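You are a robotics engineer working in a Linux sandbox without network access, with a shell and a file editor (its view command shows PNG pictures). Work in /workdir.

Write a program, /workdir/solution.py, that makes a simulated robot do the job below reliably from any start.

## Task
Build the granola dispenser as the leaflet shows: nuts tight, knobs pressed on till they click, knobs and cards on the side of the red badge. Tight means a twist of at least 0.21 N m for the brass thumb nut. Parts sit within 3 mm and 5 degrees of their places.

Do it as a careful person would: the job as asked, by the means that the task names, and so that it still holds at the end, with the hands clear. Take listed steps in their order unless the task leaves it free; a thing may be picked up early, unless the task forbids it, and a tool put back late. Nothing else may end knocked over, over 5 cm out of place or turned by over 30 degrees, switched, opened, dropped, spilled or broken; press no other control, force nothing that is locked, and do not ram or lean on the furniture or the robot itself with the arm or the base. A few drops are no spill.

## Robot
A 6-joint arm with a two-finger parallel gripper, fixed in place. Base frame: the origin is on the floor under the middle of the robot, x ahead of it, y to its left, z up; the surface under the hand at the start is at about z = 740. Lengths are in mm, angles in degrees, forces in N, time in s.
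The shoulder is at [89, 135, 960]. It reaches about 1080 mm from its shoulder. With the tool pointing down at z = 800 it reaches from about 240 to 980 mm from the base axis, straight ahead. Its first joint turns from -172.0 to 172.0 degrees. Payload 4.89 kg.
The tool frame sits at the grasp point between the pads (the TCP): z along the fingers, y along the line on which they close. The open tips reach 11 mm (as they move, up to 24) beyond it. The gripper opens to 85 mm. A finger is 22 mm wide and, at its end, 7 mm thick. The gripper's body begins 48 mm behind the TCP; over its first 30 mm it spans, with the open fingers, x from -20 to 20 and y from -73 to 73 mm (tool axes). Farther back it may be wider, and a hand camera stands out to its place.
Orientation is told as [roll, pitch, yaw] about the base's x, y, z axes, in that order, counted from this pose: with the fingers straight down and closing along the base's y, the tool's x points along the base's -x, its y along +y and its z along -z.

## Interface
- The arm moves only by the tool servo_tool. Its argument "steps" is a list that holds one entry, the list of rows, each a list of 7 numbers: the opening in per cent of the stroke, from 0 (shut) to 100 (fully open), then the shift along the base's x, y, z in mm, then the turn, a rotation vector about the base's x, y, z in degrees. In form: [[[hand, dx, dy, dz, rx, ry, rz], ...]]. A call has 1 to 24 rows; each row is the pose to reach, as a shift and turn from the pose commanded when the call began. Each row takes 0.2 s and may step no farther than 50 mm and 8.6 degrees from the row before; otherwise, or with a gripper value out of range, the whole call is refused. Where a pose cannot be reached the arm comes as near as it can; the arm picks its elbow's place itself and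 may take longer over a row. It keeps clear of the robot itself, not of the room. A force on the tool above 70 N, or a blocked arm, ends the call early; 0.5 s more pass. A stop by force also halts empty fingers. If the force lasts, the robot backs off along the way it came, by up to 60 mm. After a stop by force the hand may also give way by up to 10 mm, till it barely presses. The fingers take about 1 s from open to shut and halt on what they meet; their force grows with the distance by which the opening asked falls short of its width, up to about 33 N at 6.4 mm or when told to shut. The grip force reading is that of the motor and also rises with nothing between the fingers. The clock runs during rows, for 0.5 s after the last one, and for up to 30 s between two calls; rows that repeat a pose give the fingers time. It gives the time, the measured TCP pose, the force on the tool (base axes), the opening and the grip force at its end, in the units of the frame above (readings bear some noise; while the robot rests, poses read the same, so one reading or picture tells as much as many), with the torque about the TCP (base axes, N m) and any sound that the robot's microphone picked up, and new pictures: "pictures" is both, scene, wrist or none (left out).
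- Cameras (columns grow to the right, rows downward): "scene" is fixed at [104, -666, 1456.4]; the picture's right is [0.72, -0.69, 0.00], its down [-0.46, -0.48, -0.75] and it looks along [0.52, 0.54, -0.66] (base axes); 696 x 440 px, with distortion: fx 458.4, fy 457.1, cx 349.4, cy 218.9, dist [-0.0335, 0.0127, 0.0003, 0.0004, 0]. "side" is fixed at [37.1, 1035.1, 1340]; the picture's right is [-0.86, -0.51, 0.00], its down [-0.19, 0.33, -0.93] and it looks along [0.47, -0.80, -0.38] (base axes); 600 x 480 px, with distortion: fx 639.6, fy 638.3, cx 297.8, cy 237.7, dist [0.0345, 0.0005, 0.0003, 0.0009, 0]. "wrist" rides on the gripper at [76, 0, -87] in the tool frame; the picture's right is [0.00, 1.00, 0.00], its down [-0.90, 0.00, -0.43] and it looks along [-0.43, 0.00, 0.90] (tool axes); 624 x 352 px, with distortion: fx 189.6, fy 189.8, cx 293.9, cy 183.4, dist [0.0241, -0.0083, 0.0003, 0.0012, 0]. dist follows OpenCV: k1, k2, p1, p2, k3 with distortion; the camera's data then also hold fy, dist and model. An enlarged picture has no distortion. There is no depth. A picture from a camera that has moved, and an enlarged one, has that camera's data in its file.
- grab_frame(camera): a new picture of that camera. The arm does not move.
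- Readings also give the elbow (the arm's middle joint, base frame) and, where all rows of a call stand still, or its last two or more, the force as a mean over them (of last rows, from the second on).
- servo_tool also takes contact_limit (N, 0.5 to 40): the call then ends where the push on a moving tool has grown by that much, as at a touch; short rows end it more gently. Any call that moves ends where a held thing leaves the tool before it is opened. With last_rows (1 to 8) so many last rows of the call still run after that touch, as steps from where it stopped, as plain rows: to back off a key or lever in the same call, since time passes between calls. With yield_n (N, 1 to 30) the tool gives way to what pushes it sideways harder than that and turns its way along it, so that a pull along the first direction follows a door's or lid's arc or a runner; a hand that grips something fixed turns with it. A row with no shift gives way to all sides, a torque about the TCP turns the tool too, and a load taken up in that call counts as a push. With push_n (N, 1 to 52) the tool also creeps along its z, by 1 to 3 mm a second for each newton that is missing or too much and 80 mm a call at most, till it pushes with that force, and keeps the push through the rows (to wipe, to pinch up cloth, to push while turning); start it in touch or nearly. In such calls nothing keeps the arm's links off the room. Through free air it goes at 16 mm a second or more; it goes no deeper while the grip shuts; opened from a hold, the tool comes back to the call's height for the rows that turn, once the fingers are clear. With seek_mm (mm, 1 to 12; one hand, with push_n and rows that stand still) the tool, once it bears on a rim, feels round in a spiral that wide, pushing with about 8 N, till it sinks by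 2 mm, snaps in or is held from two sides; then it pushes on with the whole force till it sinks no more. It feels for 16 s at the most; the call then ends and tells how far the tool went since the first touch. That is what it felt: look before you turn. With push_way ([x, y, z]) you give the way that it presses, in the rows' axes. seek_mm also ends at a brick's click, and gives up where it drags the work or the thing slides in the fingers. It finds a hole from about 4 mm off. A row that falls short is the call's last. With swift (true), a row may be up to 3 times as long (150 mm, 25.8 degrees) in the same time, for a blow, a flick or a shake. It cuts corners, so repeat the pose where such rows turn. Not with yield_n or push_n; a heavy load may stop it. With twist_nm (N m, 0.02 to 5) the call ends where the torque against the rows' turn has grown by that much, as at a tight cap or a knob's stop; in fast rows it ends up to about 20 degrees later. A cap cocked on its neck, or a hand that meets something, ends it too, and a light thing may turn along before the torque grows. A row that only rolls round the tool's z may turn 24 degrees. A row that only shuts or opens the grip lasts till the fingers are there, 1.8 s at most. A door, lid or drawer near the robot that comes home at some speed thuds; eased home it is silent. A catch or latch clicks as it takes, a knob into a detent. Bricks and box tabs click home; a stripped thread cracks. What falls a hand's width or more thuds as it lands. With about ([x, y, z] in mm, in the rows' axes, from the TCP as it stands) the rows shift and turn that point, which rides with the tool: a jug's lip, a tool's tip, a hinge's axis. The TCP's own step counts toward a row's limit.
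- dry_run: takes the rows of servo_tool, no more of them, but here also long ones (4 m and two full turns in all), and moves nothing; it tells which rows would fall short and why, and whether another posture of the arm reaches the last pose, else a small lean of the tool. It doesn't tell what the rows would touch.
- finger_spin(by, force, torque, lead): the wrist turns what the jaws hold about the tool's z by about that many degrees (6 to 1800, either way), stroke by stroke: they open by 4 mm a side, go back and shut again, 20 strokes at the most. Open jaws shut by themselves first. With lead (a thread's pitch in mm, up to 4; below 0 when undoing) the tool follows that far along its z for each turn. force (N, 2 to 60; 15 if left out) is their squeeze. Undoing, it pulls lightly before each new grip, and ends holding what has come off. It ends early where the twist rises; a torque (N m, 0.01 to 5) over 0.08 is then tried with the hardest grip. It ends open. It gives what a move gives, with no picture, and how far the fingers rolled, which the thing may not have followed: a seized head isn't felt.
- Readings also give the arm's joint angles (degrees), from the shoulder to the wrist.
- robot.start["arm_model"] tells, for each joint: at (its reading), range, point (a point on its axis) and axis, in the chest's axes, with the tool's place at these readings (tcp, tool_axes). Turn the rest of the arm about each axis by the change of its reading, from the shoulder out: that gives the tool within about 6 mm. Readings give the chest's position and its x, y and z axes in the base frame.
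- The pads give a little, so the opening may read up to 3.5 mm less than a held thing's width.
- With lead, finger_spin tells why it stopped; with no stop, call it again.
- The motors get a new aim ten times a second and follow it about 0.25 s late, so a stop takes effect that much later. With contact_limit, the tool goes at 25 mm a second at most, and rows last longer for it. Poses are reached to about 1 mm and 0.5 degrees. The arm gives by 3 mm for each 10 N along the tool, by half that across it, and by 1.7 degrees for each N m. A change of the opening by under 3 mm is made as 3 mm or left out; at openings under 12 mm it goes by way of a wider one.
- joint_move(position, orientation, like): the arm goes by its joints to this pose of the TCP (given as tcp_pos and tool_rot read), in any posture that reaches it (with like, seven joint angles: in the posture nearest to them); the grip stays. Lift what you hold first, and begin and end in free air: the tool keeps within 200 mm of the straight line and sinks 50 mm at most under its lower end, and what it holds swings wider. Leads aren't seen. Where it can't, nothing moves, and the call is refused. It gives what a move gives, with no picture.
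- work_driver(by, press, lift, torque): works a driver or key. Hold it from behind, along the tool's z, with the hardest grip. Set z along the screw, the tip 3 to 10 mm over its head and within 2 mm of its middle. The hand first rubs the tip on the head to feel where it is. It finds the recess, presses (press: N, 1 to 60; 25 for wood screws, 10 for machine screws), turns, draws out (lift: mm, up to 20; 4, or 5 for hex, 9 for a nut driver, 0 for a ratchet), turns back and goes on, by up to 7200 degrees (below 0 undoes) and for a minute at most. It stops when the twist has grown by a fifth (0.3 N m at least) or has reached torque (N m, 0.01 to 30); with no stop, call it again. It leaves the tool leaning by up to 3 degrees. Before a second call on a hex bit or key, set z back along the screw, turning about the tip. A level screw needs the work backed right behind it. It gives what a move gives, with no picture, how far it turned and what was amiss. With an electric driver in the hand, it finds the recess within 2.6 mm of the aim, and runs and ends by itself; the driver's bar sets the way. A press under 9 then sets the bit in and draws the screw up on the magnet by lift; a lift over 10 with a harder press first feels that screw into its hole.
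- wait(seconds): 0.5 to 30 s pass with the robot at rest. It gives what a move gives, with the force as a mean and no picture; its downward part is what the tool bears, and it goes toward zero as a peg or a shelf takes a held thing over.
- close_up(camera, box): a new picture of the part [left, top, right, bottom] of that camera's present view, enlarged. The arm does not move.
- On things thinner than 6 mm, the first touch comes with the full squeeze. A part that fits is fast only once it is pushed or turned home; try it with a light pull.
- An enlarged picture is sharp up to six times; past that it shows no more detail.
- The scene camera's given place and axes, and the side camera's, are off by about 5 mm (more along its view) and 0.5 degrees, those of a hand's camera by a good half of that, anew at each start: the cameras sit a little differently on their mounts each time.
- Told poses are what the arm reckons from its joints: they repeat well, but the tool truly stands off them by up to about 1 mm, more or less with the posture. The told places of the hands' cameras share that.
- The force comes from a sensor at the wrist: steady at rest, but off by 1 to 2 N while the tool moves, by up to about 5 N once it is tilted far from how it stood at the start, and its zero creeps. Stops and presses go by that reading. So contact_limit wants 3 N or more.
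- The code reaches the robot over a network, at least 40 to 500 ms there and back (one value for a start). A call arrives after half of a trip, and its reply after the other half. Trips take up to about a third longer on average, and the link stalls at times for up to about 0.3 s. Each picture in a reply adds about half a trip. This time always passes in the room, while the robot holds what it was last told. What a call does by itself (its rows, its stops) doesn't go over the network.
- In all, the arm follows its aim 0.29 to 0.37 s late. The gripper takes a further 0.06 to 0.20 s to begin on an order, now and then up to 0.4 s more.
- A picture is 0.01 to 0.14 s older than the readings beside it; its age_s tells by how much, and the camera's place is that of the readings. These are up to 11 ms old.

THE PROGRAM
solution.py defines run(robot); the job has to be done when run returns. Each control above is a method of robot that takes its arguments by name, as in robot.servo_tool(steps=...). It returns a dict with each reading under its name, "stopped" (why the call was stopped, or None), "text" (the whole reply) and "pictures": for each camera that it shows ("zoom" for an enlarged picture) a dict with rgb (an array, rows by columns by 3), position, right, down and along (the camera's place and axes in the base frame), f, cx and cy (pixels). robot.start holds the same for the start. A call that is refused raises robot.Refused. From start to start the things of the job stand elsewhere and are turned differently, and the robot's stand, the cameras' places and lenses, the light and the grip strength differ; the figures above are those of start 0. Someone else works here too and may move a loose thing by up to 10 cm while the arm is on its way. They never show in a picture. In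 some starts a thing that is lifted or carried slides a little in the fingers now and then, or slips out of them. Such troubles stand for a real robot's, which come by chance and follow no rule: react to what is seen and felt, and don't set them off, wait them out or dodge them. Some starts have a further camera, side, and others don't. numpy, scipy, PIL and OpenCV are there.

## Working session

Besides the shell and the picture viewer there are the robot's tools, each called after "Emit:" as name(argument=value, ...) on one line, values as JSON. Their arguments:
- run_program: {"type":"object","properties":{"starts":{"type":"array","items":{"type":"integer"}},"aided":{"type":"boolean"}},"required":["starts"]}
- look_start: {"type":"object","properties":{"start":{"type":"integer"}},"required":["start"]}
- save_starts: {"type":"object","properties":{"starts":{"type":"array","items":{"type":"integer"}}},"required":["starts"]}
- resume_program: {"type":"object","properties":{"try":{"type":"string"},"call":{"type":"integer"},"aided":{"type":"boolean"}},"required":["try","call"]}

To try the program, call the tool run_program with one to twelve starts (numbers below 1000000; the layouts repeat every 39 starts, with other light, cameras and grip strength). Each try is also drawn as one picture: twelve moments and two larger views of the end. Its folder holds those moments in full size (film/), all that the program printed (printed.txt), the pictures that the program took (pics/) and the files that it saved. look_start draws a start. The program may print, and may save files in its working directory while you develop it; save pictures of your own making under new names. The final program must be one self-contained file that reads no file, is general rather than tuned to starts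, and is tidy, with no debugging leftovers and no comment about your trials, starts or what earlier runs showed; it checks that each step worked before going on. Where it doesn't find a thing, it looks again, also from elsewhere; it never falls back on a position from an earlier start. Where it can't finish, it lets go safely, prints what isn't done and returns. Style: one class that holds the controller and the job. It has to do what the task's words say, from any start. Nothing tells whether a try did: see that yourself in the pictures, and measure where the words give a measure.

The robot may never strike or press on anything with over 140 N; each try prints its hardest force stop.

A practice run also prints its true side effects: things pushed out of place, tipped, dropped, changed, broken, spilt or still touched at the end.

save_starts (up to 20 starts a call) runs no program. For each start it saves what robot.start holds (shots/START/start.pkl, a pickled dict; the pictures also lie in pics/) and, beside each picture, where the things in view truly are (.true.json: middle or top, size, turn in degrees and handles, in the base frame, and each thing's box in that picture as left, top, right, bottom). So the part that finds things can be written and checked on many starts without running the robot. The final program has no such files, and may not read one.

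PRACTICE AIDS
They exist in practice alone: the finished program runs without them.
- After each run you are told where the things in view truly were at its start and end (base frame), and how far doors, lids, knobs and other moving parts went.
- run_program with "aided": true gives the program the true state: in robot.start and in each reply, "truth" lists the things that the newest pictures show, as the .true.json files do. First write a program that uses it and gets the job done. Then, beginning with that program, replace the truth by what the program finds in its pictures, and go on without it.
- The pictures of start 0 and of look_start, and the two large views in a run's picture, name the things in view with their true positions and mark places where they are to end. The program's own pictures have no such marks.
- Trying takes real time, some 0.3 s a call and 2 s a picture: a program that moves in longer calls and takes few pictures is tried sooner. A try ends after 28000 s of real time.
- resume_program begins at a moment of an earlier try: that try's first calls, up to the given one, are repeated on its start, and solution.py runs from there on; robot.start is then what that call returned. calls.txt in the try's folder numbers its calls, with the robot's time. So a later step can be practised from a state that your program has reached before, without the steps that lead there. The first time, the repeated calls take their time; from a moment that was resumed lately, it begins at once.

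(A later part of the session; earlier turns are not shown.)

```bash
cd /workdir/dev && wc -l geo.py parts.py body.py find.py ctl.py job.py dbg.py && ls RESUME EXP.py DROP 2>&1 | head -3; cat mk.sh; cat load.py; cat dbg.py
```

```text
   359 geo.py
   203 parts.py
   233 body.py
   309 find.py
   250 ctl.py
   582 job.py
    62 dbg.py
  1998 total
ls: cannot access 'RESUME': No such file or directory
ls: cannot access 'EXP.py': No such file or directory
ls: cannot access 'DROP': No such file or directory
cd /workdir/dev; python3 build.py geo.py parts.py body.py find.py ctl.py job.py dbg.py
import sys,time; sys.path.insert(0,'/workdir')
import solution
from solution import *
def load(p):
    _,d=pickle.load(open('/workdir/runs/'+p,'rb')); j=DispenserBuilder.__new__(DispenserBuilder); vars(j).update(dict(troubled=False,heading=0,origin=np.array([250,-900]))|d); return j
import pickle, os, traceback
np.set_printoptions(precision=2,suppress=True,linewidth=170)
SAVE=[]; CALLS=[0]; LOG=[]
def fmt(T): return '%s r%s'%(T[:3,3],rotvec_of(T))
def heard(r): return [l for l in r['text'].split('\n') if l.startswith('heard')]
def log(*a,keep=None):
    tag=''
    if keep:
        v=Record(**{k:x for k,x in vars(keep[1]).items() if k!='tone'}); v.blockers=np.float32(v.blockers); SAVE.append((keep[0],v,keep[2])); tag=' #%d'%(len(SAVE)-1)
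    line='%4d '%CALLS[0]+' '.join(str(x) for x in a).replace('np.float64','')+tag
    LOG.append(line); open('log.txt','a').write(line+'\n')
def checkpoint(j,name,side,say=1):
    d={k:v for k,v in vars(j).items() if k not in('robot','prepare')}; d['reply']={k:v for k,v in j.reply.items() if k!='pictures'}
    pickle.dump((CALLS[0],d),open('ck_%s%d.pkl'%(name,side),'wb')); say and log('checkpoint',name,side)
class Counting:
    def __init__(s,r): s.r=r; s.start=r.start; s.Refused=r.Refused
    def __getattr__(s,n):
        f=getattr(s.r,n)
        def g(**k):
            CALLS[0]+=1; r=f(**k)
            if 'tcp_pos' in r: open('trace.txt','a').write('%d %s %s %s -> %s %s F%s M%s w%.1f %s %s\n'%(CALLS[0],n,{a:b for a,b in k.items() if a not in('steps','pictures')},('%dx'%len(k['steps'][0])+str(np.array(k['steps'][0][-1]))) if 'steps' in k else '',r['tcp_pos'],r['tool_rot'],r['ft_force'],r['moment'],r['width'],(r['stopped'] or '')[:200],heard(r)))
            return r
        return g
def run(robot):
    robot=Counting(robot); j=None
    try:
        if os.path.exists('/workdir/dev/RESUME'):
            CALLS[0],d=pickle.load(open('/workdir/runs/'+open('/workdir/dev/RESUME').read().strip(),'rb'))
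            j=DispenserBuilder.__new__(DispenserBuilder); vars(j).update(d); j.robot=robot
            for t in j.things+list(j.built.values()):
                old=vars(t); vars(t).update(vars(thing_of(t.kind,t.T))|old)
                if old.get('home'): t.built=True
                if t.kind in KIT and not t.built and t.kind!='holder' or t.kind=='card': t.shape=KINDS[t.kind].shape
            for t,side,c in zip(j.all('card'),(-1,1),(ORANGE,TEAL)): t.side,t.colour=side,c
            for k,v in dict(blocked=[],troubled=False,heading=0,origin=np.array([250,-900]),rest=pose(513,40,1083)).items(): vars(j).setdefault(k,v)
            if os.path.exists('/workdir/dev/EXP.py'): exec(open('/workdir/dev/EXP.py').read(),globals()|dict(j=j))
            else: j.prepare=lambda:0; j.run()
        else:
            j=DispenserBuilder(robot)
            if os.path.exists('/workdir/dev/EXP.py'): exec(open('/workdir/dev/EXP.py').read(),globals()|dict(j=j))
            else: j.run()
    except Exception: log(traceback.format_exc()); print(traceback.format_exc().strip().split('\n')[-1][:200])
    finally:
        pickle.dump(SAVE,open('save.pkl','wb'))
if os.path.exists('/workdir/dev/DROP'):
    import random
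    _travel,_glide=DispenserBuilder.travel,DispenserBuilder.glide
    DROP=eval(open('/workdir/dev/DROP').read())
    def travel(s,goal,opening=None):
        p=s.held; s.dropping=False
        if p and not getattr(p,'tested',0):
            p.tested=1; random.seed(int(abs(p.T[:3,3].sum()*1000))+DROP.get('seed',0)); s.dropping=random.random()<DROP.get(p.kind,0)
        _travel(s,goal,opening)
    def glide(s,poses):
        if not getattr(s,'dropping',0): return _glide(s,poses)
        s.dropping=False; k=random.randint(min(2,len(poses)-1),len(poses)-1); rows=[]
        poses=(poses+poses[-1:]*3)[:k+3]
        if len(poses)>24: s.servo(poses[:-24]); poses=poses[-24:]
        for i,T in enumerate(poses): rows.append([min(100,s.plan.way.opening/0.85) if i>=len(poses)-3 else s.opening/0.85,*(T[:3,3]-s.aim[:3,3]),*rotvec_of(T@inverse(s.aim))])
        s.note(s.robot.servo_tool(steps=[np.round(rows,3).tolist()],pictures='none')); s.aim=s.hand.copy(); s.opening=s.plan.way.opening
        log('DROPPED',s.held.kind,(s.hand@inverse(s.held.grasp))[:3,3]); s.note(s.robot.wait(seconds=0.5)); s.keep_hold(s.look_at(s.held))
    DispenserBuilder.travel,DispenserBuilder.glide=travel,glide
```

```bash
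cd /workdir/dev && cat job.py
```

```text
    # ------------------------------------------------------------ finding the kit

    @property
    def corner(self):
        return np.array([*self.origin, self.table])

    def all(self, name):
        return [thing for thing in self.things if thing.kind == name]

    def sweep(self, aside=0.0):
        """Pictures of the table, row by row, toward where the fixed camera looks or so many degrees aside of that."""
        yaw = self.heading + aside
        rows = [[(x, y, self.table) for y in (range(600, -601, -300), range(-450, 451, 300))[row % 2]]
                for row, x in enumerate(range(340, 1000, 160))]
        return self.scan([(point, 450, yaw) for point in apply(pose(yaw=yaw), sum(rows, []))])

    def map_table(self, views, masks):
        """Lays a plan of cells over the table; returns those that the views show bare."""
        cells = plan_points(np.array([*self.arm.root[:2] - RANGE, self.table]), (int(2 * RANGE / CELL),) * 2)
        bare = seen_bare(views, masks, cells) & (np.linalg.norm(cells - self.arm.root, axis=2) < RANGE)
        top = table_top(bare)
        j, i, wide, long = cv2.boundingRect(np.uint8(grown(top, 40)))
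        self.origin, self.top = cells[i, j, :2], top[i:i + long, j:j + wide]
        return bare[i:i + long, j:j + wide]

    def survey(self):
        """Finds the table, the kit's parts, the leaflet and whatever else stands about."""
        views = []
        for aside in (0, -25, 25):
            views += self.sweep(aside)
            masks = bare_masks(views)
            bare = self.map_table(views, masks)
            found = detect(views, {name: count for name, (count, _) in KIT.items()}, self.corner, grown(self.top, 15))
            missing = [name for name, (count, _) in KIT.items() for _ in range(count - sum(t.kind == name for t in found))]
            if not missing:
                break
        if 'stand' in missing or 'bridge' in missing:
            raise Trouble('not found: ' + ', '.join(missing))
        stand = next(thing for thing in found if thing.kind == 'stand')
        found += find_leaflet(bare | ~self.top | covered(found, self.corner, self.top.shape, 4), self.corner, stand.T[:3, 3])
        found += strangers(views, masks, self.top & ~bare & ~covered(found, self.corner, self.top.shape, 18), self.corner)
        found += [thing_of(name, stand.T, doubtful=True) for name in missing]
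        self.things = found + [thing_of('card', stand.T, slot=slot, side=side, colour=colour)
                               for slot, side, colour in zip(SLOTS, (-1, 1), (ORANGE, TEAL))]
        self.sort_cards()
        log('found', [(t.kind, *t.T[:2, 3].round(), round(yaw_of(t.T))) for t in found], missing)  # dev
        return views

    def calibrate(self):
        """Learns how the camera truly sits on the hand, and the table's height, by seeing the bridge from all sides."""
        bridge, = self.all('bridge')
        sights = [(0, 0, 380), (0, 30, 270), (0, -25, 270), (90, 0, 270), (170, 0, 270), (0, 0, 250), (-90, 0, 270)]
        views = self.scan([(bridge.T[:3, 3], height, yaw, tilt) for yaw, tilt, height in sights], points_of(bridge))
        if len(views) < 5:
            return False
        T, correction = calibration(bridge.shape, bridge.T, views)
        log('calibration', fmt(T), fmt(correction), np.array([fit(bridge.shape, T, [view], 1.0)[1] for view in views]))  # dev
        if min(fit(bridge.shape, T, [view], 1.0)[1] for view in views) < SURE:
            return False
        for thing in self.things:
            thing.T = pose(z=T[2, 3] - self.table) @ thing.T
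        self.correction, self.table, bridge.T = correction, T[2, 3], pose(*T[:3, 3], yaw_of(T))
        return True

    def prepare(self):
        """Finds everything, calibrates the camera and corrects the places that were found before that."""
        for _ in range(3):
            views = self.survey()
            if self.calibrate():
                break
        else:
            raise Trouble('the camera could not be calibrated')
        for view in views:
            view.T = view.told @ self.correction
        for thing in self.others():
            if thing.kind in KIT and thing.kind != 'bridge':
                T, score = fit(thing.shape, thing.T, showing(views, thing.T[:3, 3]), 8, FLAT if KINDS[thing.kind].period else (0, 1))
                thing.T = T if score > 0.3 else thing.T
        self.sort_cards()
        self.built['stand', 0], = self.all('stand')

    def locate_stand(self, yaw, reach):
        """Measures the stand by its studs or the nuts on them, each from close above; tells whether they are there."""
        stand, ends = self.built['stand', 0], []
        for side in (-1, 1):
            mark = self.built.get(('nut', side)) or thing_of('stud', stand.T @ pose(side * STUD_X))
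            top = apply(stand.T, (side * STUD_X, 0, STUD_TOP))
            if self.measure(mark, self.scan([(top, 140, yaw)], round_about(top, 3 * reach)), reach):
                ends.append(mark.T[:2, 3])
        if len(ends) < 2 or abs(np.linalg.norm(ends[1] - ends[0]) - 2 * STUD_X) > 2:
            return False
        log('   studs apart', np.linalg.norm(ends[1] - ends[0]))  # dev
        before, stand.T = stand.T, pose(*np.mean(ends, axis=0), self.table, np.degrees(np.arctan2(*(ends[1] - ends[0])[::-1])))
        self.built |= {('stud', side): thing_of('stud', stand.T @ pose(side * STUD_X)) for side in (-1, 1)}
        if max(apart(before @ pose(x), stand.T @ pose(x)) for x in (-STUD_X, STUD_X)) > 1.5:
            log('   stand moved', fmt(inverse(before) @ stand.T))  # dev
            for name, side, on, place in STEPS:
                if (name, side) in self.built:
                    settle_in(self.built[name, side], self.support(on, side).T @ place)
        return True

    def support(self, name, side):
        return self.built.get((name, side)) or self.built[name, 0]

    def sort_cards(self):
        """Keeps the cards that are still in the holder with it."""
        holder, = self.all('holder')
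        cards = [card for card in self.all('card') if card.slot is not None]
        holder.shape = holder_shape([card.slot for card in cards])
        for card in cards:
            card.T = holder.T @ card.slot

    # ------------------------------------------------------------ finding what has been moved or has fallen

    def sightings(self, thing, views, centre, radius, levels, hunches=()):
        """Where the views may show the thing within radius of centre, its lowest point so high above the table."""
        low, high = (np.clip((centre[:2] + side * radius - self.origin) / CELL, 0, self.top.shape).astype(int) for side in (-1, 1))
        corner, known = self.corner + (*CELL * low, levels[0]), [t for t in self.others(thing) if t.shape]
        table = (grown(self.top, 15) & ~covered(self.all('easel'), self.corner, self.top.shape, 0))[low[0]:high[0], low[1]:high[1]]
        if not table.size or not views:
            return []
        allowed = np.array([table & (level < 8 or covered(known, corner, table.shape, 30, self.table + level - 12))
                            for level in levels])
        allowed = allowed[:max(1, allowed.any((1, 2)).sum())]
        twins, distinct = [other for other in known if other.kind == thing.kind], []
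        for option in lying(thing, [discount(view, known) for view in views], corner, allowed, self.table, hunches):
            if all(np.linalg.norm(middle_of(thing.shape, option.T) - middle_of(thing.shape, other.T)) > 22 for other in twins + distinct):
                distinct.append(option)
        for o in distinct[:3]: log('   sighting', thing.kind, radius, levels, middle_of(thing.shape, o.T), 'tilt %.0f share %.2f colour %.2f merit %.1f' % (tilt_of(o.T), o.share, o.colour, o.merit))  # dev
        return distinct

    def guesses(self, thing, views, likely):
        """Where a lost thing may be: in one of these likely poses, near by, on something else, or anywhere."""
        last = thing.T
        yield from (T for T in likely if apart(T, last) < 70)
        for radius, levels in ((280, range(0, 16, LAYER)), (130, range(16, 290, LAYER)), (2000, range(0, 4, LAYER))):
            options = self.sightings(thing, views if radius < 2000 else self.sweep(), last[:3, 3], radius, levels)
            yield from (option.T for option in options[:3] if option.merit > 0.5)

    def confirm(self, thing, guess, least=0.64):
        """Looks closely at a guess from several sides; tells whether the thing is there and notes how it lies."""
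        middle, size = middle_of(thing.shape, guess), np.linalg.norm(np.ptp(corners_of(thing.shape), axis=0)) / 2
        level = max(0, int(corners_of(thing.shape, guess)[:, 2].min() - self.table) - 8)
        views = self.scan([(middle, 170 + size, yaw, tilt) for yaw, tilt in ((90, 22), (0, 0), (0, 28), (-90, 22))],
                          round_about(middle, size + 25))
        options = self.sightings(thing, views, middle, 30, range(level, level + 28, LAYER), [guess])
        if options: log('   confirm', thing.kind, len(views), fmt(options[0].T), keep=(thing.shape, views[len(views) // 2], options[0].T))  # dev
        best = options and options[0]
        if not best or best.share + best.colour / 4 < least - 0.14 * (thing.kind == 'hopper') or best.colour < 0.25 or best.merit < 3:
            return False
        thing.T, thing.doubtful = right_way_up(thing.kind, best.T, views, self.table), False
        self.things = [t for t in self.things if t.kind != 'stranger' or apart(t.T, thing.T) > 30]
        if thing.kind == 'card' and in_place(thing, self.all('holder')[0].T @ SLOTS[thing.side > 0]):
            thing.slot = SLOTS[thing.side > 0]
        self.sort_cards()
        return True

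    def follow_neighbours(self, thing, views):
        """Finds the loose parts near a lost thing that the views don't show in their places any more."""
        moved = []
        for other in self.others():
            seeing = showing(views, other.T[:3, 3])
            if other.kind in KIT and other.kind != 'stand' and not other.built and len(seeing) > 1 and apart(other.T, thing.T) < 220:
                score = fit_lying(other.shape, other.T, [self.screen(view, other) for view in seeing])[1]
                if score < 0.33: log('   neighbour', other.kind, round(score, 2))  # dev
                moved += [other] * bool(score < 0.33)
        for other in moved:
            other.doubtful = True
        for other in moved:
            if not any(self.confirm(other, guess) for guess in self.guesses(other, views, [other.T])):
                other.doubtful = False

    def look_for(self, thing):
        """Finds a thing that isn't where it was thought to be, looking again from elsewhere if need be."""
        log('look for', thing.kind, fmt(thing.T))  # dev
        last = np.array([*thing.T[:2, 3], self.table])
        for height, yaw, least in ((380, 0, 0.64), (270, 90, 0.58), (320, -90, 0.54)):
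            views = self.scan([(last + (x, y * way, 0), height, yaw) for x, way in ((-140, 1), (0, -1), (140, 1)) for y in (-90, 90)])
            self.follow_neighbours(thing, views)
            if any(self.confirm(thing, guess, least) for guess in self.guesses(thing, views, thing.likely)):
                return
        raise Impasse(f'the {thing.kind} is not to be found')

    # ------------------------------------------------------------ choosing holds

    def comfort(self, hand, exact, rough, width, boxes):
        """A cost for standing at these shifts from a pose, which grows as things come near; infinite if it can't be done."""
        rooms, joints = [], []
        for rank, step in enumerate([*exact, *rough]):
            T = drawn_in(self.arm, shift(step) @ hand, 60 * (rank >= len(exact)))
            rooms.append(self.room(T, width, boxes))
            if rooms[-1] is None or min(rooms[-1]) < 0:
                return np.inf
            joints.append(posture(self.arm, T).joints)
        return np.maximum(0, (3, 10, 25) - np.min(rooms, axis=0)) @ (2, 1, 1) + max(0, 28 - np.min(joints, 0)[2]) / 3 + abs(joints[0][5]) / 50

    def choose(self, part, holds, goals, out, depth):
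        """The best of these holds with the best of its goals, which the part slides into against out; None if none will do."""
        boxes, best, least = self.obstacles(part), None, np.inf
        above = out * (depth + 30)
        for hold in sorted(holds, key=lambda hold: hold.cost):
            cost = hold.cost
            if cost < least - 1 and part is not self.held:
                pick, rough = part.T @ hold.meet, [hold.come * 30, hold.come * 60, hold.come * hold.hover, Z * 12, Z * 12 + hold.come * 30]
                cost += self.comfort(pick, (0 * Z, hold.come * hold.near), rough, hold.way.opening, boxes)
                cost += 30 * sum(np.linalg.norm((pick - T)[:3, 3]) < 10 and abs(pick[:3, 1] @ T[:3, 1]) > 0.9 for T in self.blocked)
            for goal, more in goals(hold) if cost < least - 1 else ():
                put = goal @ hold.grasp
                total = cost + more + tilt_of(put) / 10
                if total < least - 1:
                    total += self.comfort(put, (0 * Z, out * (depth + 4)), (above, (*above[:2], 70)), hold.way.opening - 2, boxes)
                    if total < least:
                        best, least = Record(**vars(hold), goal=goal, total=total), total
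        return best

    def plan_building(self, part, home):
        """A plan to take the part straight to its place; of fallen parts only cards and knobs can have one."""
        if part.kind == 'card' and part.slot is None or part.kind == 'knob' and tilt_of(part.T) > UPRIGHT:
            holds = lying_holds(part)
        else:
            leans = {'nut': (0,), 'knob': (45, 40, 50, 35, 55, 30, 60, -45)}.get(part.kind, LEANS)
            holds = standing_holds(part, leans) if tilt_of(part.T) < UPRIGHT else []
        return self.choose(part, holds, lambda hold: seats(part, home, hold.grasp), home[:3, 2], KINDS[part.kind].depth)

    def plan_parking(self, part, holds):
        """A plan to set the part down on a roomy spot of the table, as nearly upright as may be."""
        cells, places = plan_points(self.corner, self.top.shape), []
        free = self.top & ~covered(self.others(part), self.corner, self.top.shape, 0)
        merit = (np.minimum(CELL * cv2.distanceTransform(np.uint8(free), cv2.DIST_L2, 3), 60 + abs(part_balls(part.kind)[:, :2]).max() * 2)
                 - np.maximum(0, abs(np.linalg.norm((cells - self.arm.root)[..., :2], axis=2) - 560) - 130) / 3
                 - np.linalg.norm(cells - part.T[:3, 3], axis=2) / 30)
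        for _ in range(3):
            places.append(cells.reshape(-1, 3)[merit.argmax()])
            merit[np.linalg.norm(cells - places[-1], axis=2) < 60] = -np.inf
        boxes = self.obstacles(part)

        def goals(hold):
            return ((T, cost) for T, cost in parkings(part, places, hold) if gaps(moved_balls(T, part_balls(part.kind)), boxes).min() > 8)
< truncated lines 239-303 >
... shows it, and how well it shows it."""
        free = [way for way in free if way or self.held.kind != 'wheel']      # too little of it shows to tell its distance
        pads = pose(z=8 - tip_reach(self.width)) @ turn(Y * np.degrees(np.arctan2(guess[0, 2], guess[2, 2])))
        form = placed(self.held.shape, inverse(pads) @ guess)
        view.blockers = apply(view.hand, view.fingers)
        moved, score = fit(form, view.hand @ pads, [view], reach, free, 1.5 * reach)
        seen = inverse(view.hand) @ moved @ inverse(pads) @ guess
        log('   in hand', fmt(inverse(view.hand @ pads) @ moved), round(score, 2), keep=(self.held.shape, view, view.hand @ seen))  # dev
        return seen, score

    def follow_slide(self, view):
        """Notes where the held part has slid to if that suits the view clearly better; returns how well it is seen."""
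        part = self.held
        seen, score = part.look, self.seen_in_hand(view, part.look, free=(1, 5))[1]
        for free in (None, (0, 2, 4), (0, 2, 5)):
            if not free or score < max(SURE, part.clarity - 0.08):
                other, better = self.seen_in_hand(view, self.seen_in_hand(view, part.look, 9, free)[0] if free else part.look)
                across = np.linalg.norm((inverse(part.look) @ other @ part.grasp)[:2, 3] - part.grasp[:2, 3])
                if better > score + 0.04 + 0.05 * np.sqrt(across):
                    seen, score = other, better
        if score >= SURE - 0.1:
            part.grasp, part.look = part.grasp @ part.look @ inverse(seen), seen
        return score

    def keep_hold(self, view):
        """Makes sure that the held part is still in the fingers, and follows it if it has slid there."""
        part = self.held
        if part.doubtful and self.width > EMPTY:
            return
        there = abs(self.width - part.width) < 1.5
        if there and not (part.kind == 'card' and part.width < 20):
            there = self.follow_slide(view) >= SURE + 0.1 or part.kind != 'seal'
        part.T = view.hand @ inverse(part.grasp)
        if not there:
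            part.doubtful, part.parked, part.shape = True, False, KINDS[part.kind].shape
            self.set_opening(0)
            self.held = part if self.width > EMPTY else None
            raise Trouble(f'the {part.kind} slipped {"in" if self.held else "out of"} the fingers')

    # ------------------------------------------------------------ putting down

    def line_up(self, support, place):
        """Brings the held part to 4 mm before its way in; returns its pose when home."""
        part, out = self.held, (support.T @ place)[:3, 2]
        depth, measured = KINDS[part.kind].depth, support.kind in ('stand', 'housing', 'hopper', 'wheel')
        over = shift(out * (depth + 30)) @ support.T @ place @ part.grasp
        aside = shift(unit(over[:3, 0] * (1, 1, 0)) * 45) @ over
        room = self.room(aside, self.width, self.obstacles(), moved_balls(inverse(part.grasp), part_balls(part.kind)))
        self.travel(aside if not measured and room and min(room) > 8 else over)
        view = self.look_at(part, support)
        self.keep_hold(view)
        if not measured:
            self.measure(support, [view])
        back = shift(support.T[:3, 1] * 4 * (part.kind == 'lid'))
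        self.line(back @ shift(out * (depth + 30)) @ support.T @ place @ part.grasp, 15)
        self.feel(back @ shift(out * (depth + 4)) @ support.T @ place @ part.grasp)
        self.keep_hold(self.look_at(part))
        return support.T @ place

    def offset_from(self, home):
        """Where the held part is, in the frame of its pose when home."""
        return (inverse(home) @ self.hand @ inverse(self.held.grasp))[:3, 3]

    def lower(self, home, spread):
        """Feels the held part's way in, following slopes and trying round where it meets a rim; tells whether it is in."""
        part, out = self.held, home[:3, 2]
        depth = KINDS[part.kind].depth
        past = {'card': -0.5, 'knob': 7}.get(part.kind, 2.5)
        enough = {'card': 12, 'knob': 7}.get(part.kind, np.clip(0.3 * depth, 1.3, 3.5))
        clear = depth + 3
        for probe in SLIT_PROBES if part.kind == 'card' else spread * PROBES:
            self.line(home @ shift(probe + Z * clear) @ part.grasp, 3)
            free = self.force
            for _ in range(4):
                self.feel(home @ shift(probe - Z * past) @ part.grasp)
                log('   short', self.offset_from(home), (self.force - free) @ home[:3, :3])  # dev
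                if self.offset_from(home)[2] < enough:
                    return True
                push = (self.force - free) @ home[:3, :3] * (1, 1, 0)
                if np.linalg.norm(push) < 1.2:
                    break
                probe = probe + 0.5 * unit(push)
                self.servo([shift(home[:3, :3] @ unit(push) * 0.5) @ self.aim])
            clear = min(clear, self.offset_from(home)[2] + 3 + 3 * (part.kind == 'knob'))
            self.feel(shift(out * 3) @ self.aim, 10)
        return False

    def bring_home(self, support, place):
        for spread in (1.2, 2.4, 1.6):
            home = self.line_up(support, place)
            if self.lower(home, spread):
                return home
            self.feel(home @ pose(z=KINDS[self.held.kind].depth + 10) @ self.held.grasp, 10)
        raise Trouble(f'the {self.held.kind} does not go in')

    def let_go(self, out=Z):
        part, self.held = self.held, None
        part.T, part.shape = self.hand @ inverse(part.grasp), KINDS[part.kind].shape
        self.set_opening(self.plan.way.opening)
        self.feel(shift(out * 25) @ self.aim, 6)
        self.line(shift(Z * 45) @ self.aim)

    def put_down(self, goal):
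        """Sets the held part down on the table in this pose; from a tilted one it topples and has to be found again."""
        part = self.held
        self.travel(shift(Z * 45) @ goal @ part.grasp)
        self.keep_hold(self.look_at(part))
        self.line(shift(Z * 40) @ goal @ part.grasp)
        self.feel(shift(Z * -6) @ goal @ part.grasp, 3)
        part.doubtful, part.likely = part.doubtful or tilt_of(goal) > UPRIGHT or part.kind == 'card', ()
        self.let_go()
        if not part.doubtful:
            part.T = pose(*part.T[:2, 3], self.table, yaw_of(part.T))

    def seat(self, support, place):
        """Lowers the held part into its place and lets go."""
        self.bring_home(support, place)
        self.let_go()

    def screw_on(self, support, place):
        """Sets the held nut on its stud and turns it tight."""
        nut, home, turned = self.held, self.bring_home(support, place), 0
        self.held = None
        for by, torque in TIGHTENING:
            turned += self.spin(by=by, torque=torque, lead=PITCH)
            tight = 'torque' in (self.reply['stopped'] or '')
            if tight:
                break
            self.feel(home @ pose(z=-min(NUT_TRAVEL, PITCH * turned / 360)) @ self.plan.grasp, 10)
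        if tight and turned > 1500:
            self.line(shift(Z * 70) @ self.aim)
            return
        if tight:
            self.spin(by=-(turned + 300), lead=-PITCH)
            self.set_opening(self.plan.way.opening)
        nut.T, nut.doubtful = home, True
        self.line(shift(Z * 70) @ self.aim)
        raise Trouble('the nut did not run down its thread')

    def spin(self, **how):
        """Turns what is between the fingers; returns how far they rolled."""
        reply = self.note(self.robot.finger_spin(force=20, **how))
        log('   spin', self.hand[:3, 3], reply['fingers rolled'], reply['stopped'], reply['moment'])  # dev
        self.aim, self.opening = self.hand.copy(), max(self.width, 36)
        return reply['fingers rolled']

    def press_on(self, support, place):
        """Presses the held knob on its spindle till it clicks."""
        home = self.bring_home(support, place)
        for limit in (4, 6, 8, 10, None):
            if 'snap' in self.reply['text']:
                break
            if limit is None:
                self.feel(home @ pose(z=KNOB_DEPTH + 10) @ self.held.grasp, 15)
                raise Trouble('the knob did not click')
            self.feel(home @ pose(z=-7) @ self.held.grasp, limit)
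            log('   short', self.offset_from(home), self.force)  # dev
        self.feel(home @ self.held.grasp, 5)
        log('   back', self.offset_from(home), self.force)  # dev
        self.let_go(self.hand[:3, 2])

    def locate(self, support, plan):
        """Measures a support that is hard to see past a held part, while the hand is still empty."""
        yaw = yaw_of(plan.goal @ plan.grasp)
        if support.kind == 'stand':
            if not self.locate_stand(yaw, 4):
                support.doubtful = True
                raise Trouble('the stand is not where it was')
        elif support.kind in ('housing', 'hopper'):
            top = apply(support.T, Z * support.boxes[0][3])
            views = self.scan([(top, 150, yaw + more) for more in (-60, 60, 0)], points_of(support))
            self.measure(support, views, 2.5, least=SURE - 0.08)
        elif support.kind == 'wheel':
            self.travel(plan.goal @ pose(z=KNOB_DEPTH + 4) @ plan.grasp, plan.way.opening)
            self.measure(support, [self.look_at(support)], 2.5, (0, 2))
            self.line(shift(Z * 40) @ self.aim @ pose(z=25))

    def fit_in(self, part, plan, support, place):
        """Takes the part as planned, builds it in at that place on its support and makes sure that it is there."""
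        spot, fasten = inverse(support.T) @ plan.goal, {'nut': self.screw_on, 'knob': self.press_on}.get(part.kind)
        self.locate(support, plan)
        self.take(part, plan)
        (fasten or self.seat)(support, spot)
        settle_in(part, support.T @ place)
        seen = fasten or self.measure(part, [self.look_at(part)])
        if not seen or part.kind == 'catcher' and not in_place(part, support.T @ place):
            part.shape, part.built, part.doubtful = KINDS[part.kind].shape, False, True
            raise Trouble(f'the {part.kind} is not seen in its place')

    # ------------------------------------------------------------ the job

    def tidy_up(self):
        """Puts down what is still in the hand after some trouble, finds what is missing and sees to the stand's place."""
        if self.held:
            self.keep_hold(self.look_at(self.held))
            plan = self.plan_parking(self.held, [Record(way=self.plan.way, grasp=self.held.grasp, cost=0)])
            if plan is None:
                raise Trouble(f'no room to put the {self.held.kind} down')
            self.put_down(plan.goal)
        for thing in self.things:
            if thing.doubtful:
                self.look_for(thing)
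        if self.troubled and ('bridge', 0) in self.built:
            self.locate_stand(self.heading, 14)
        self.troubled = False

    def plan_without(self, part, home, things):
        """A plan to build the part in or else to stand it up in the open, as it would be with these things gone."""
        kept, self.things = self.things, [t for t in self.things if not any(t is gone for gone in things)]
        ready = part.parked and abs(tilt_of(part.T) - 90 * (part.kind == 'knob')) < UPRIGHT
        plan = self.plan_building(part, home) or (None if ready else self.plan_parking(part, lying_holds(part)))
        self.things = kept
        return plan

    def make_way(self, part, home):
        """Stands the part up where there is room to take it, or else moves a loose part that is in the way."""
        loose = [t for t in self.others(part) if t.kind in KIT and KINDS[t.kind].pinches and not t.built]
        loose.sort(key=lambda thing: min(apart(thing.T, part.T), apart(thing.T, home)))
        thing, plan = part, self.plan_without(part, home, [])
        if plan is None:
            needed = loose[:5] if self.plan_without(part, home, loose[:5]) else []
            for spare in needed[::-1]:
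                fewer = [t for t in needed if t is not spare]
                needed = fewer if self.plan_without(part, home, fewer) else needed
            thing, plan = next(((t, plan) for t in needed for plan in [self.plan_parking(t, lying_holds(t))] if plan), (part, None))
        if plan is None:
            raise Impasse(f'the {part.kind} is out of reach')
        thing.parked = True
        self.take(thing, plan)
        self.put_down(plan.goal)

    def step(self, name, side, on, place):
        """Does one step of the leaflet, or what is needed before it can be done."""
        support, stand = self.support(on, side), self.built['stand', 0]
        home = support.T @ place
        parts = sorted((part for part in self.all(name) if not part.built and part.side != -side or not side),
                       key=lambda part: -side * (inverse(stand.T) @ part.T)[0, 3])
        parts = [part for part in parts if part.likely or tilt_of(part.T) > UPRIGHT] or parts
        part = parts[0]
        if name in ('nut', 'knob') or not in_place(part, home):
            part, plan = next(((part, plan) for part in parts for plan in [self.plan_building(part, home)] if plan), (part, None))
            if plan is None:
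                return self.make_way(part, home)
            self.fit_in(part, plan, support, place)
        else:
            settle_in(part, home)
        self.built[name, side] = part

    def build(self):
        """Goes through the leaflet, trying each step again after trouble."""
        for name, side, on, place in STEPS:
            if (name, side) not in self.built: checkpoint(self, name, side)  # dev
            for _ in range(ATTEMPTS):
                if (name, side) not in self.built:
                    try:
                        self.tidy_up()
                        self.step(name, side, on, place)
                    except Trouble as trouble:
                        log('TROUBLE', trouble); checkpoint(self, 'tr', CALLS[0], 0)  # dev
                        print(f'While fitting the {name}: {trouble}.')
                        self.troubled = True
            if (name, side) not in self.built:
                raise Impasse(f'the {name} could not be fitted')

    def withdraw(self):
        """Lets go of anything still held, after setting it on what is below, and takes the hand away."""
        if self.held:
            while not self.feel(shift(Z * -40) @ self.aim) and self.aim[2, 3] > self.table:
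                continue
            self.let_go()
        self.travel(self.rest)

    def run(self):
        for stage in (lambda: (self.prepare(), self.build()), self.withdraw):
            try:
                stage()
            except (Trouble, Impasse, self.robot.Refused) as trouble:
                print(f'Stopped: {trouble}.')
        undone = [f'{SIDES[side]}{name}' for name, side, _, _ in STEPS if (name, side) not in self.built]
        print('Not done: ' + ', '.join(undone) + '.' if undone else 'The dispenser is built.')
```

```bash
cd /workdir/dev && sed -n 236,306p job.py
```

```text
        def goals(hold):
            return ((T, cost) for T, cost in parkings(part, places, hold) if gaps(moved_balls(T, part_balls(part.kind)), boxes).min() > 8)
        return self.choose(part, holds, goals, Z, 0)

    # ------------------------------------------------------------ picking up

    def sighted(self, thing, reach):
        """Corrects the thing's place from a new picture; tells whether it is there and faces as was thought."""
        view = self.look_at(thing)
        if not self.measure(thing, [view], reach):
            return False
        self.sort_cards()
        if thing.kind == 'hopper' and tilt_of(thing.T) < UPRIGHT:
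            before, thing.T = thing.T, facing('hopper', thing.T, [view])[0]
            return abs(wrap(yaw_of(thing.T) - yaw_of(before))) < 45
        return True

    def take(self, part, plan):
        """Takes the part up as planned."""
        log('TAKE', part.kind, fmt(part.T), 'lean %.0f -> %.0f' % (tilt_of(part.T @ plan.grasp), tilt_of(plan.goal @ plan.grasp)), 'to tilt %.0f' % tilt_of(plan.goal), plan.goal[:2, 3], 'cost %.1f' % plan.total, 'PARK' * part.parked, 'width', plan.way.width, 't', self.reply['t'])  # dev
        self.plan, mark = plan, part if part.slot is None else self.all('holder')[0]

        def off(distance):
            return shift(plan.come * distance) @ part.T @ plan.meet

        self.travel(off(plan.hover), plan.way.opening)
        if self.sighted(mark, 7):
            self.line(off(plan.hover))
            if not self.feel(off(plan.near), 5) and self.sighted(mark, 2.5):
                self.line(off(plan.near))
                if not self.feel(off(0), 5) and self.grip(part, plan.way):
                    self.feel(shift(Z * (KINDS[part.kind].depth * (part.kind == 'card') + 12)) @ self.aim, 15)
                    self.line(shift(plan.come * 30) @ self.aim, 12)
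                    return
            self.blocked.append(off(0))
            self.set_opening(plan.way.opening)
            self.line(shift(plan.come * (plan.hover - (self.aim - off(0))[:3, 3] @ plan.come)) @ self.aim)
        mark.doubtful, mark.parked, mark.likely = True, False, ()
        raise Trouble(f'the {part.kind} could not be picked up')

    def grip(self, part, way):
        """Shuts the fingers on the part and notes how it sits in them; tells whether they have it."""
        card, squeezed = part.kind == 'card', part.kind == 'seal' and way.width > 20
        if card and way.width > 20 and self.feel(shift(Z * -4) @ self.aim, 3):
            self.line(shift(Z * 0.9) @ self.aim)
        self.set_opening(way.width - 7 if squeezed else 0)
        log('   grip', self.width, self.reply['finger_force'], self.force)  # dev
        if not -3.6 < self.width - way.width + 6 * squeezed < 1.6 or self.width < EMPTY:
            return False
        if squeezed:
            part.shape = placed(part.shape, way.T @ np.diag([1, self.width / way.width, 1, 1]) @ inverse(way.T))
        turned = self.plan.meet @ inverse(self.plan.grasp)
        part.T = part.T @ turned
        view = self.look_at(part)
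        free = (1,) if part.slot is not None else (1, 5) if part.kind == 'catcher' else None
        self.measure(part, [view], 2.5 + abs(yaw_of(turned)) / 8, free)
        part.likely, part.slot = [self.plan.goal] * (part.kind != 'knob') + [part.T] * card, None
        part.grasp, part.width, self.held = inverse(part.T) @ view.hand, self.width, part
        log('   grasp off plan', fmt(inverse(self.plan.grasp) @ part.grasp))  # dev
        part.look, part.clarity = self.seen_in_hand(view, inverse(part.grasp))
        if tilt_of(view.hand) > 20 and part.clarity > 0.7 and part.kind in ('chute', 'housing', 'seal', 'lid'):
            part.grasp = inverse(part.look)         # a slanting view depends too much on the table's height
        self.sort_cards()
        return True

    def seen_in_hand(self, view, guess, reach=1.5, free=(0, 1, 2, 4, 5)):
        """The held part's pose in the hand's frame as this view shows it, and how well it shows it."""
        free = [way for way in free if way or self.held.kind != 'wheel']      # too little of it shows to tell its distance
        pads = pose(z=8 - tip_reach(self.width)) @ turn(Y * np.degrees(np.arctan2(guess[0, 2], guess[2, 2])))
        form = placed(self.held.shape, inverse(pads) @ guess)
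```

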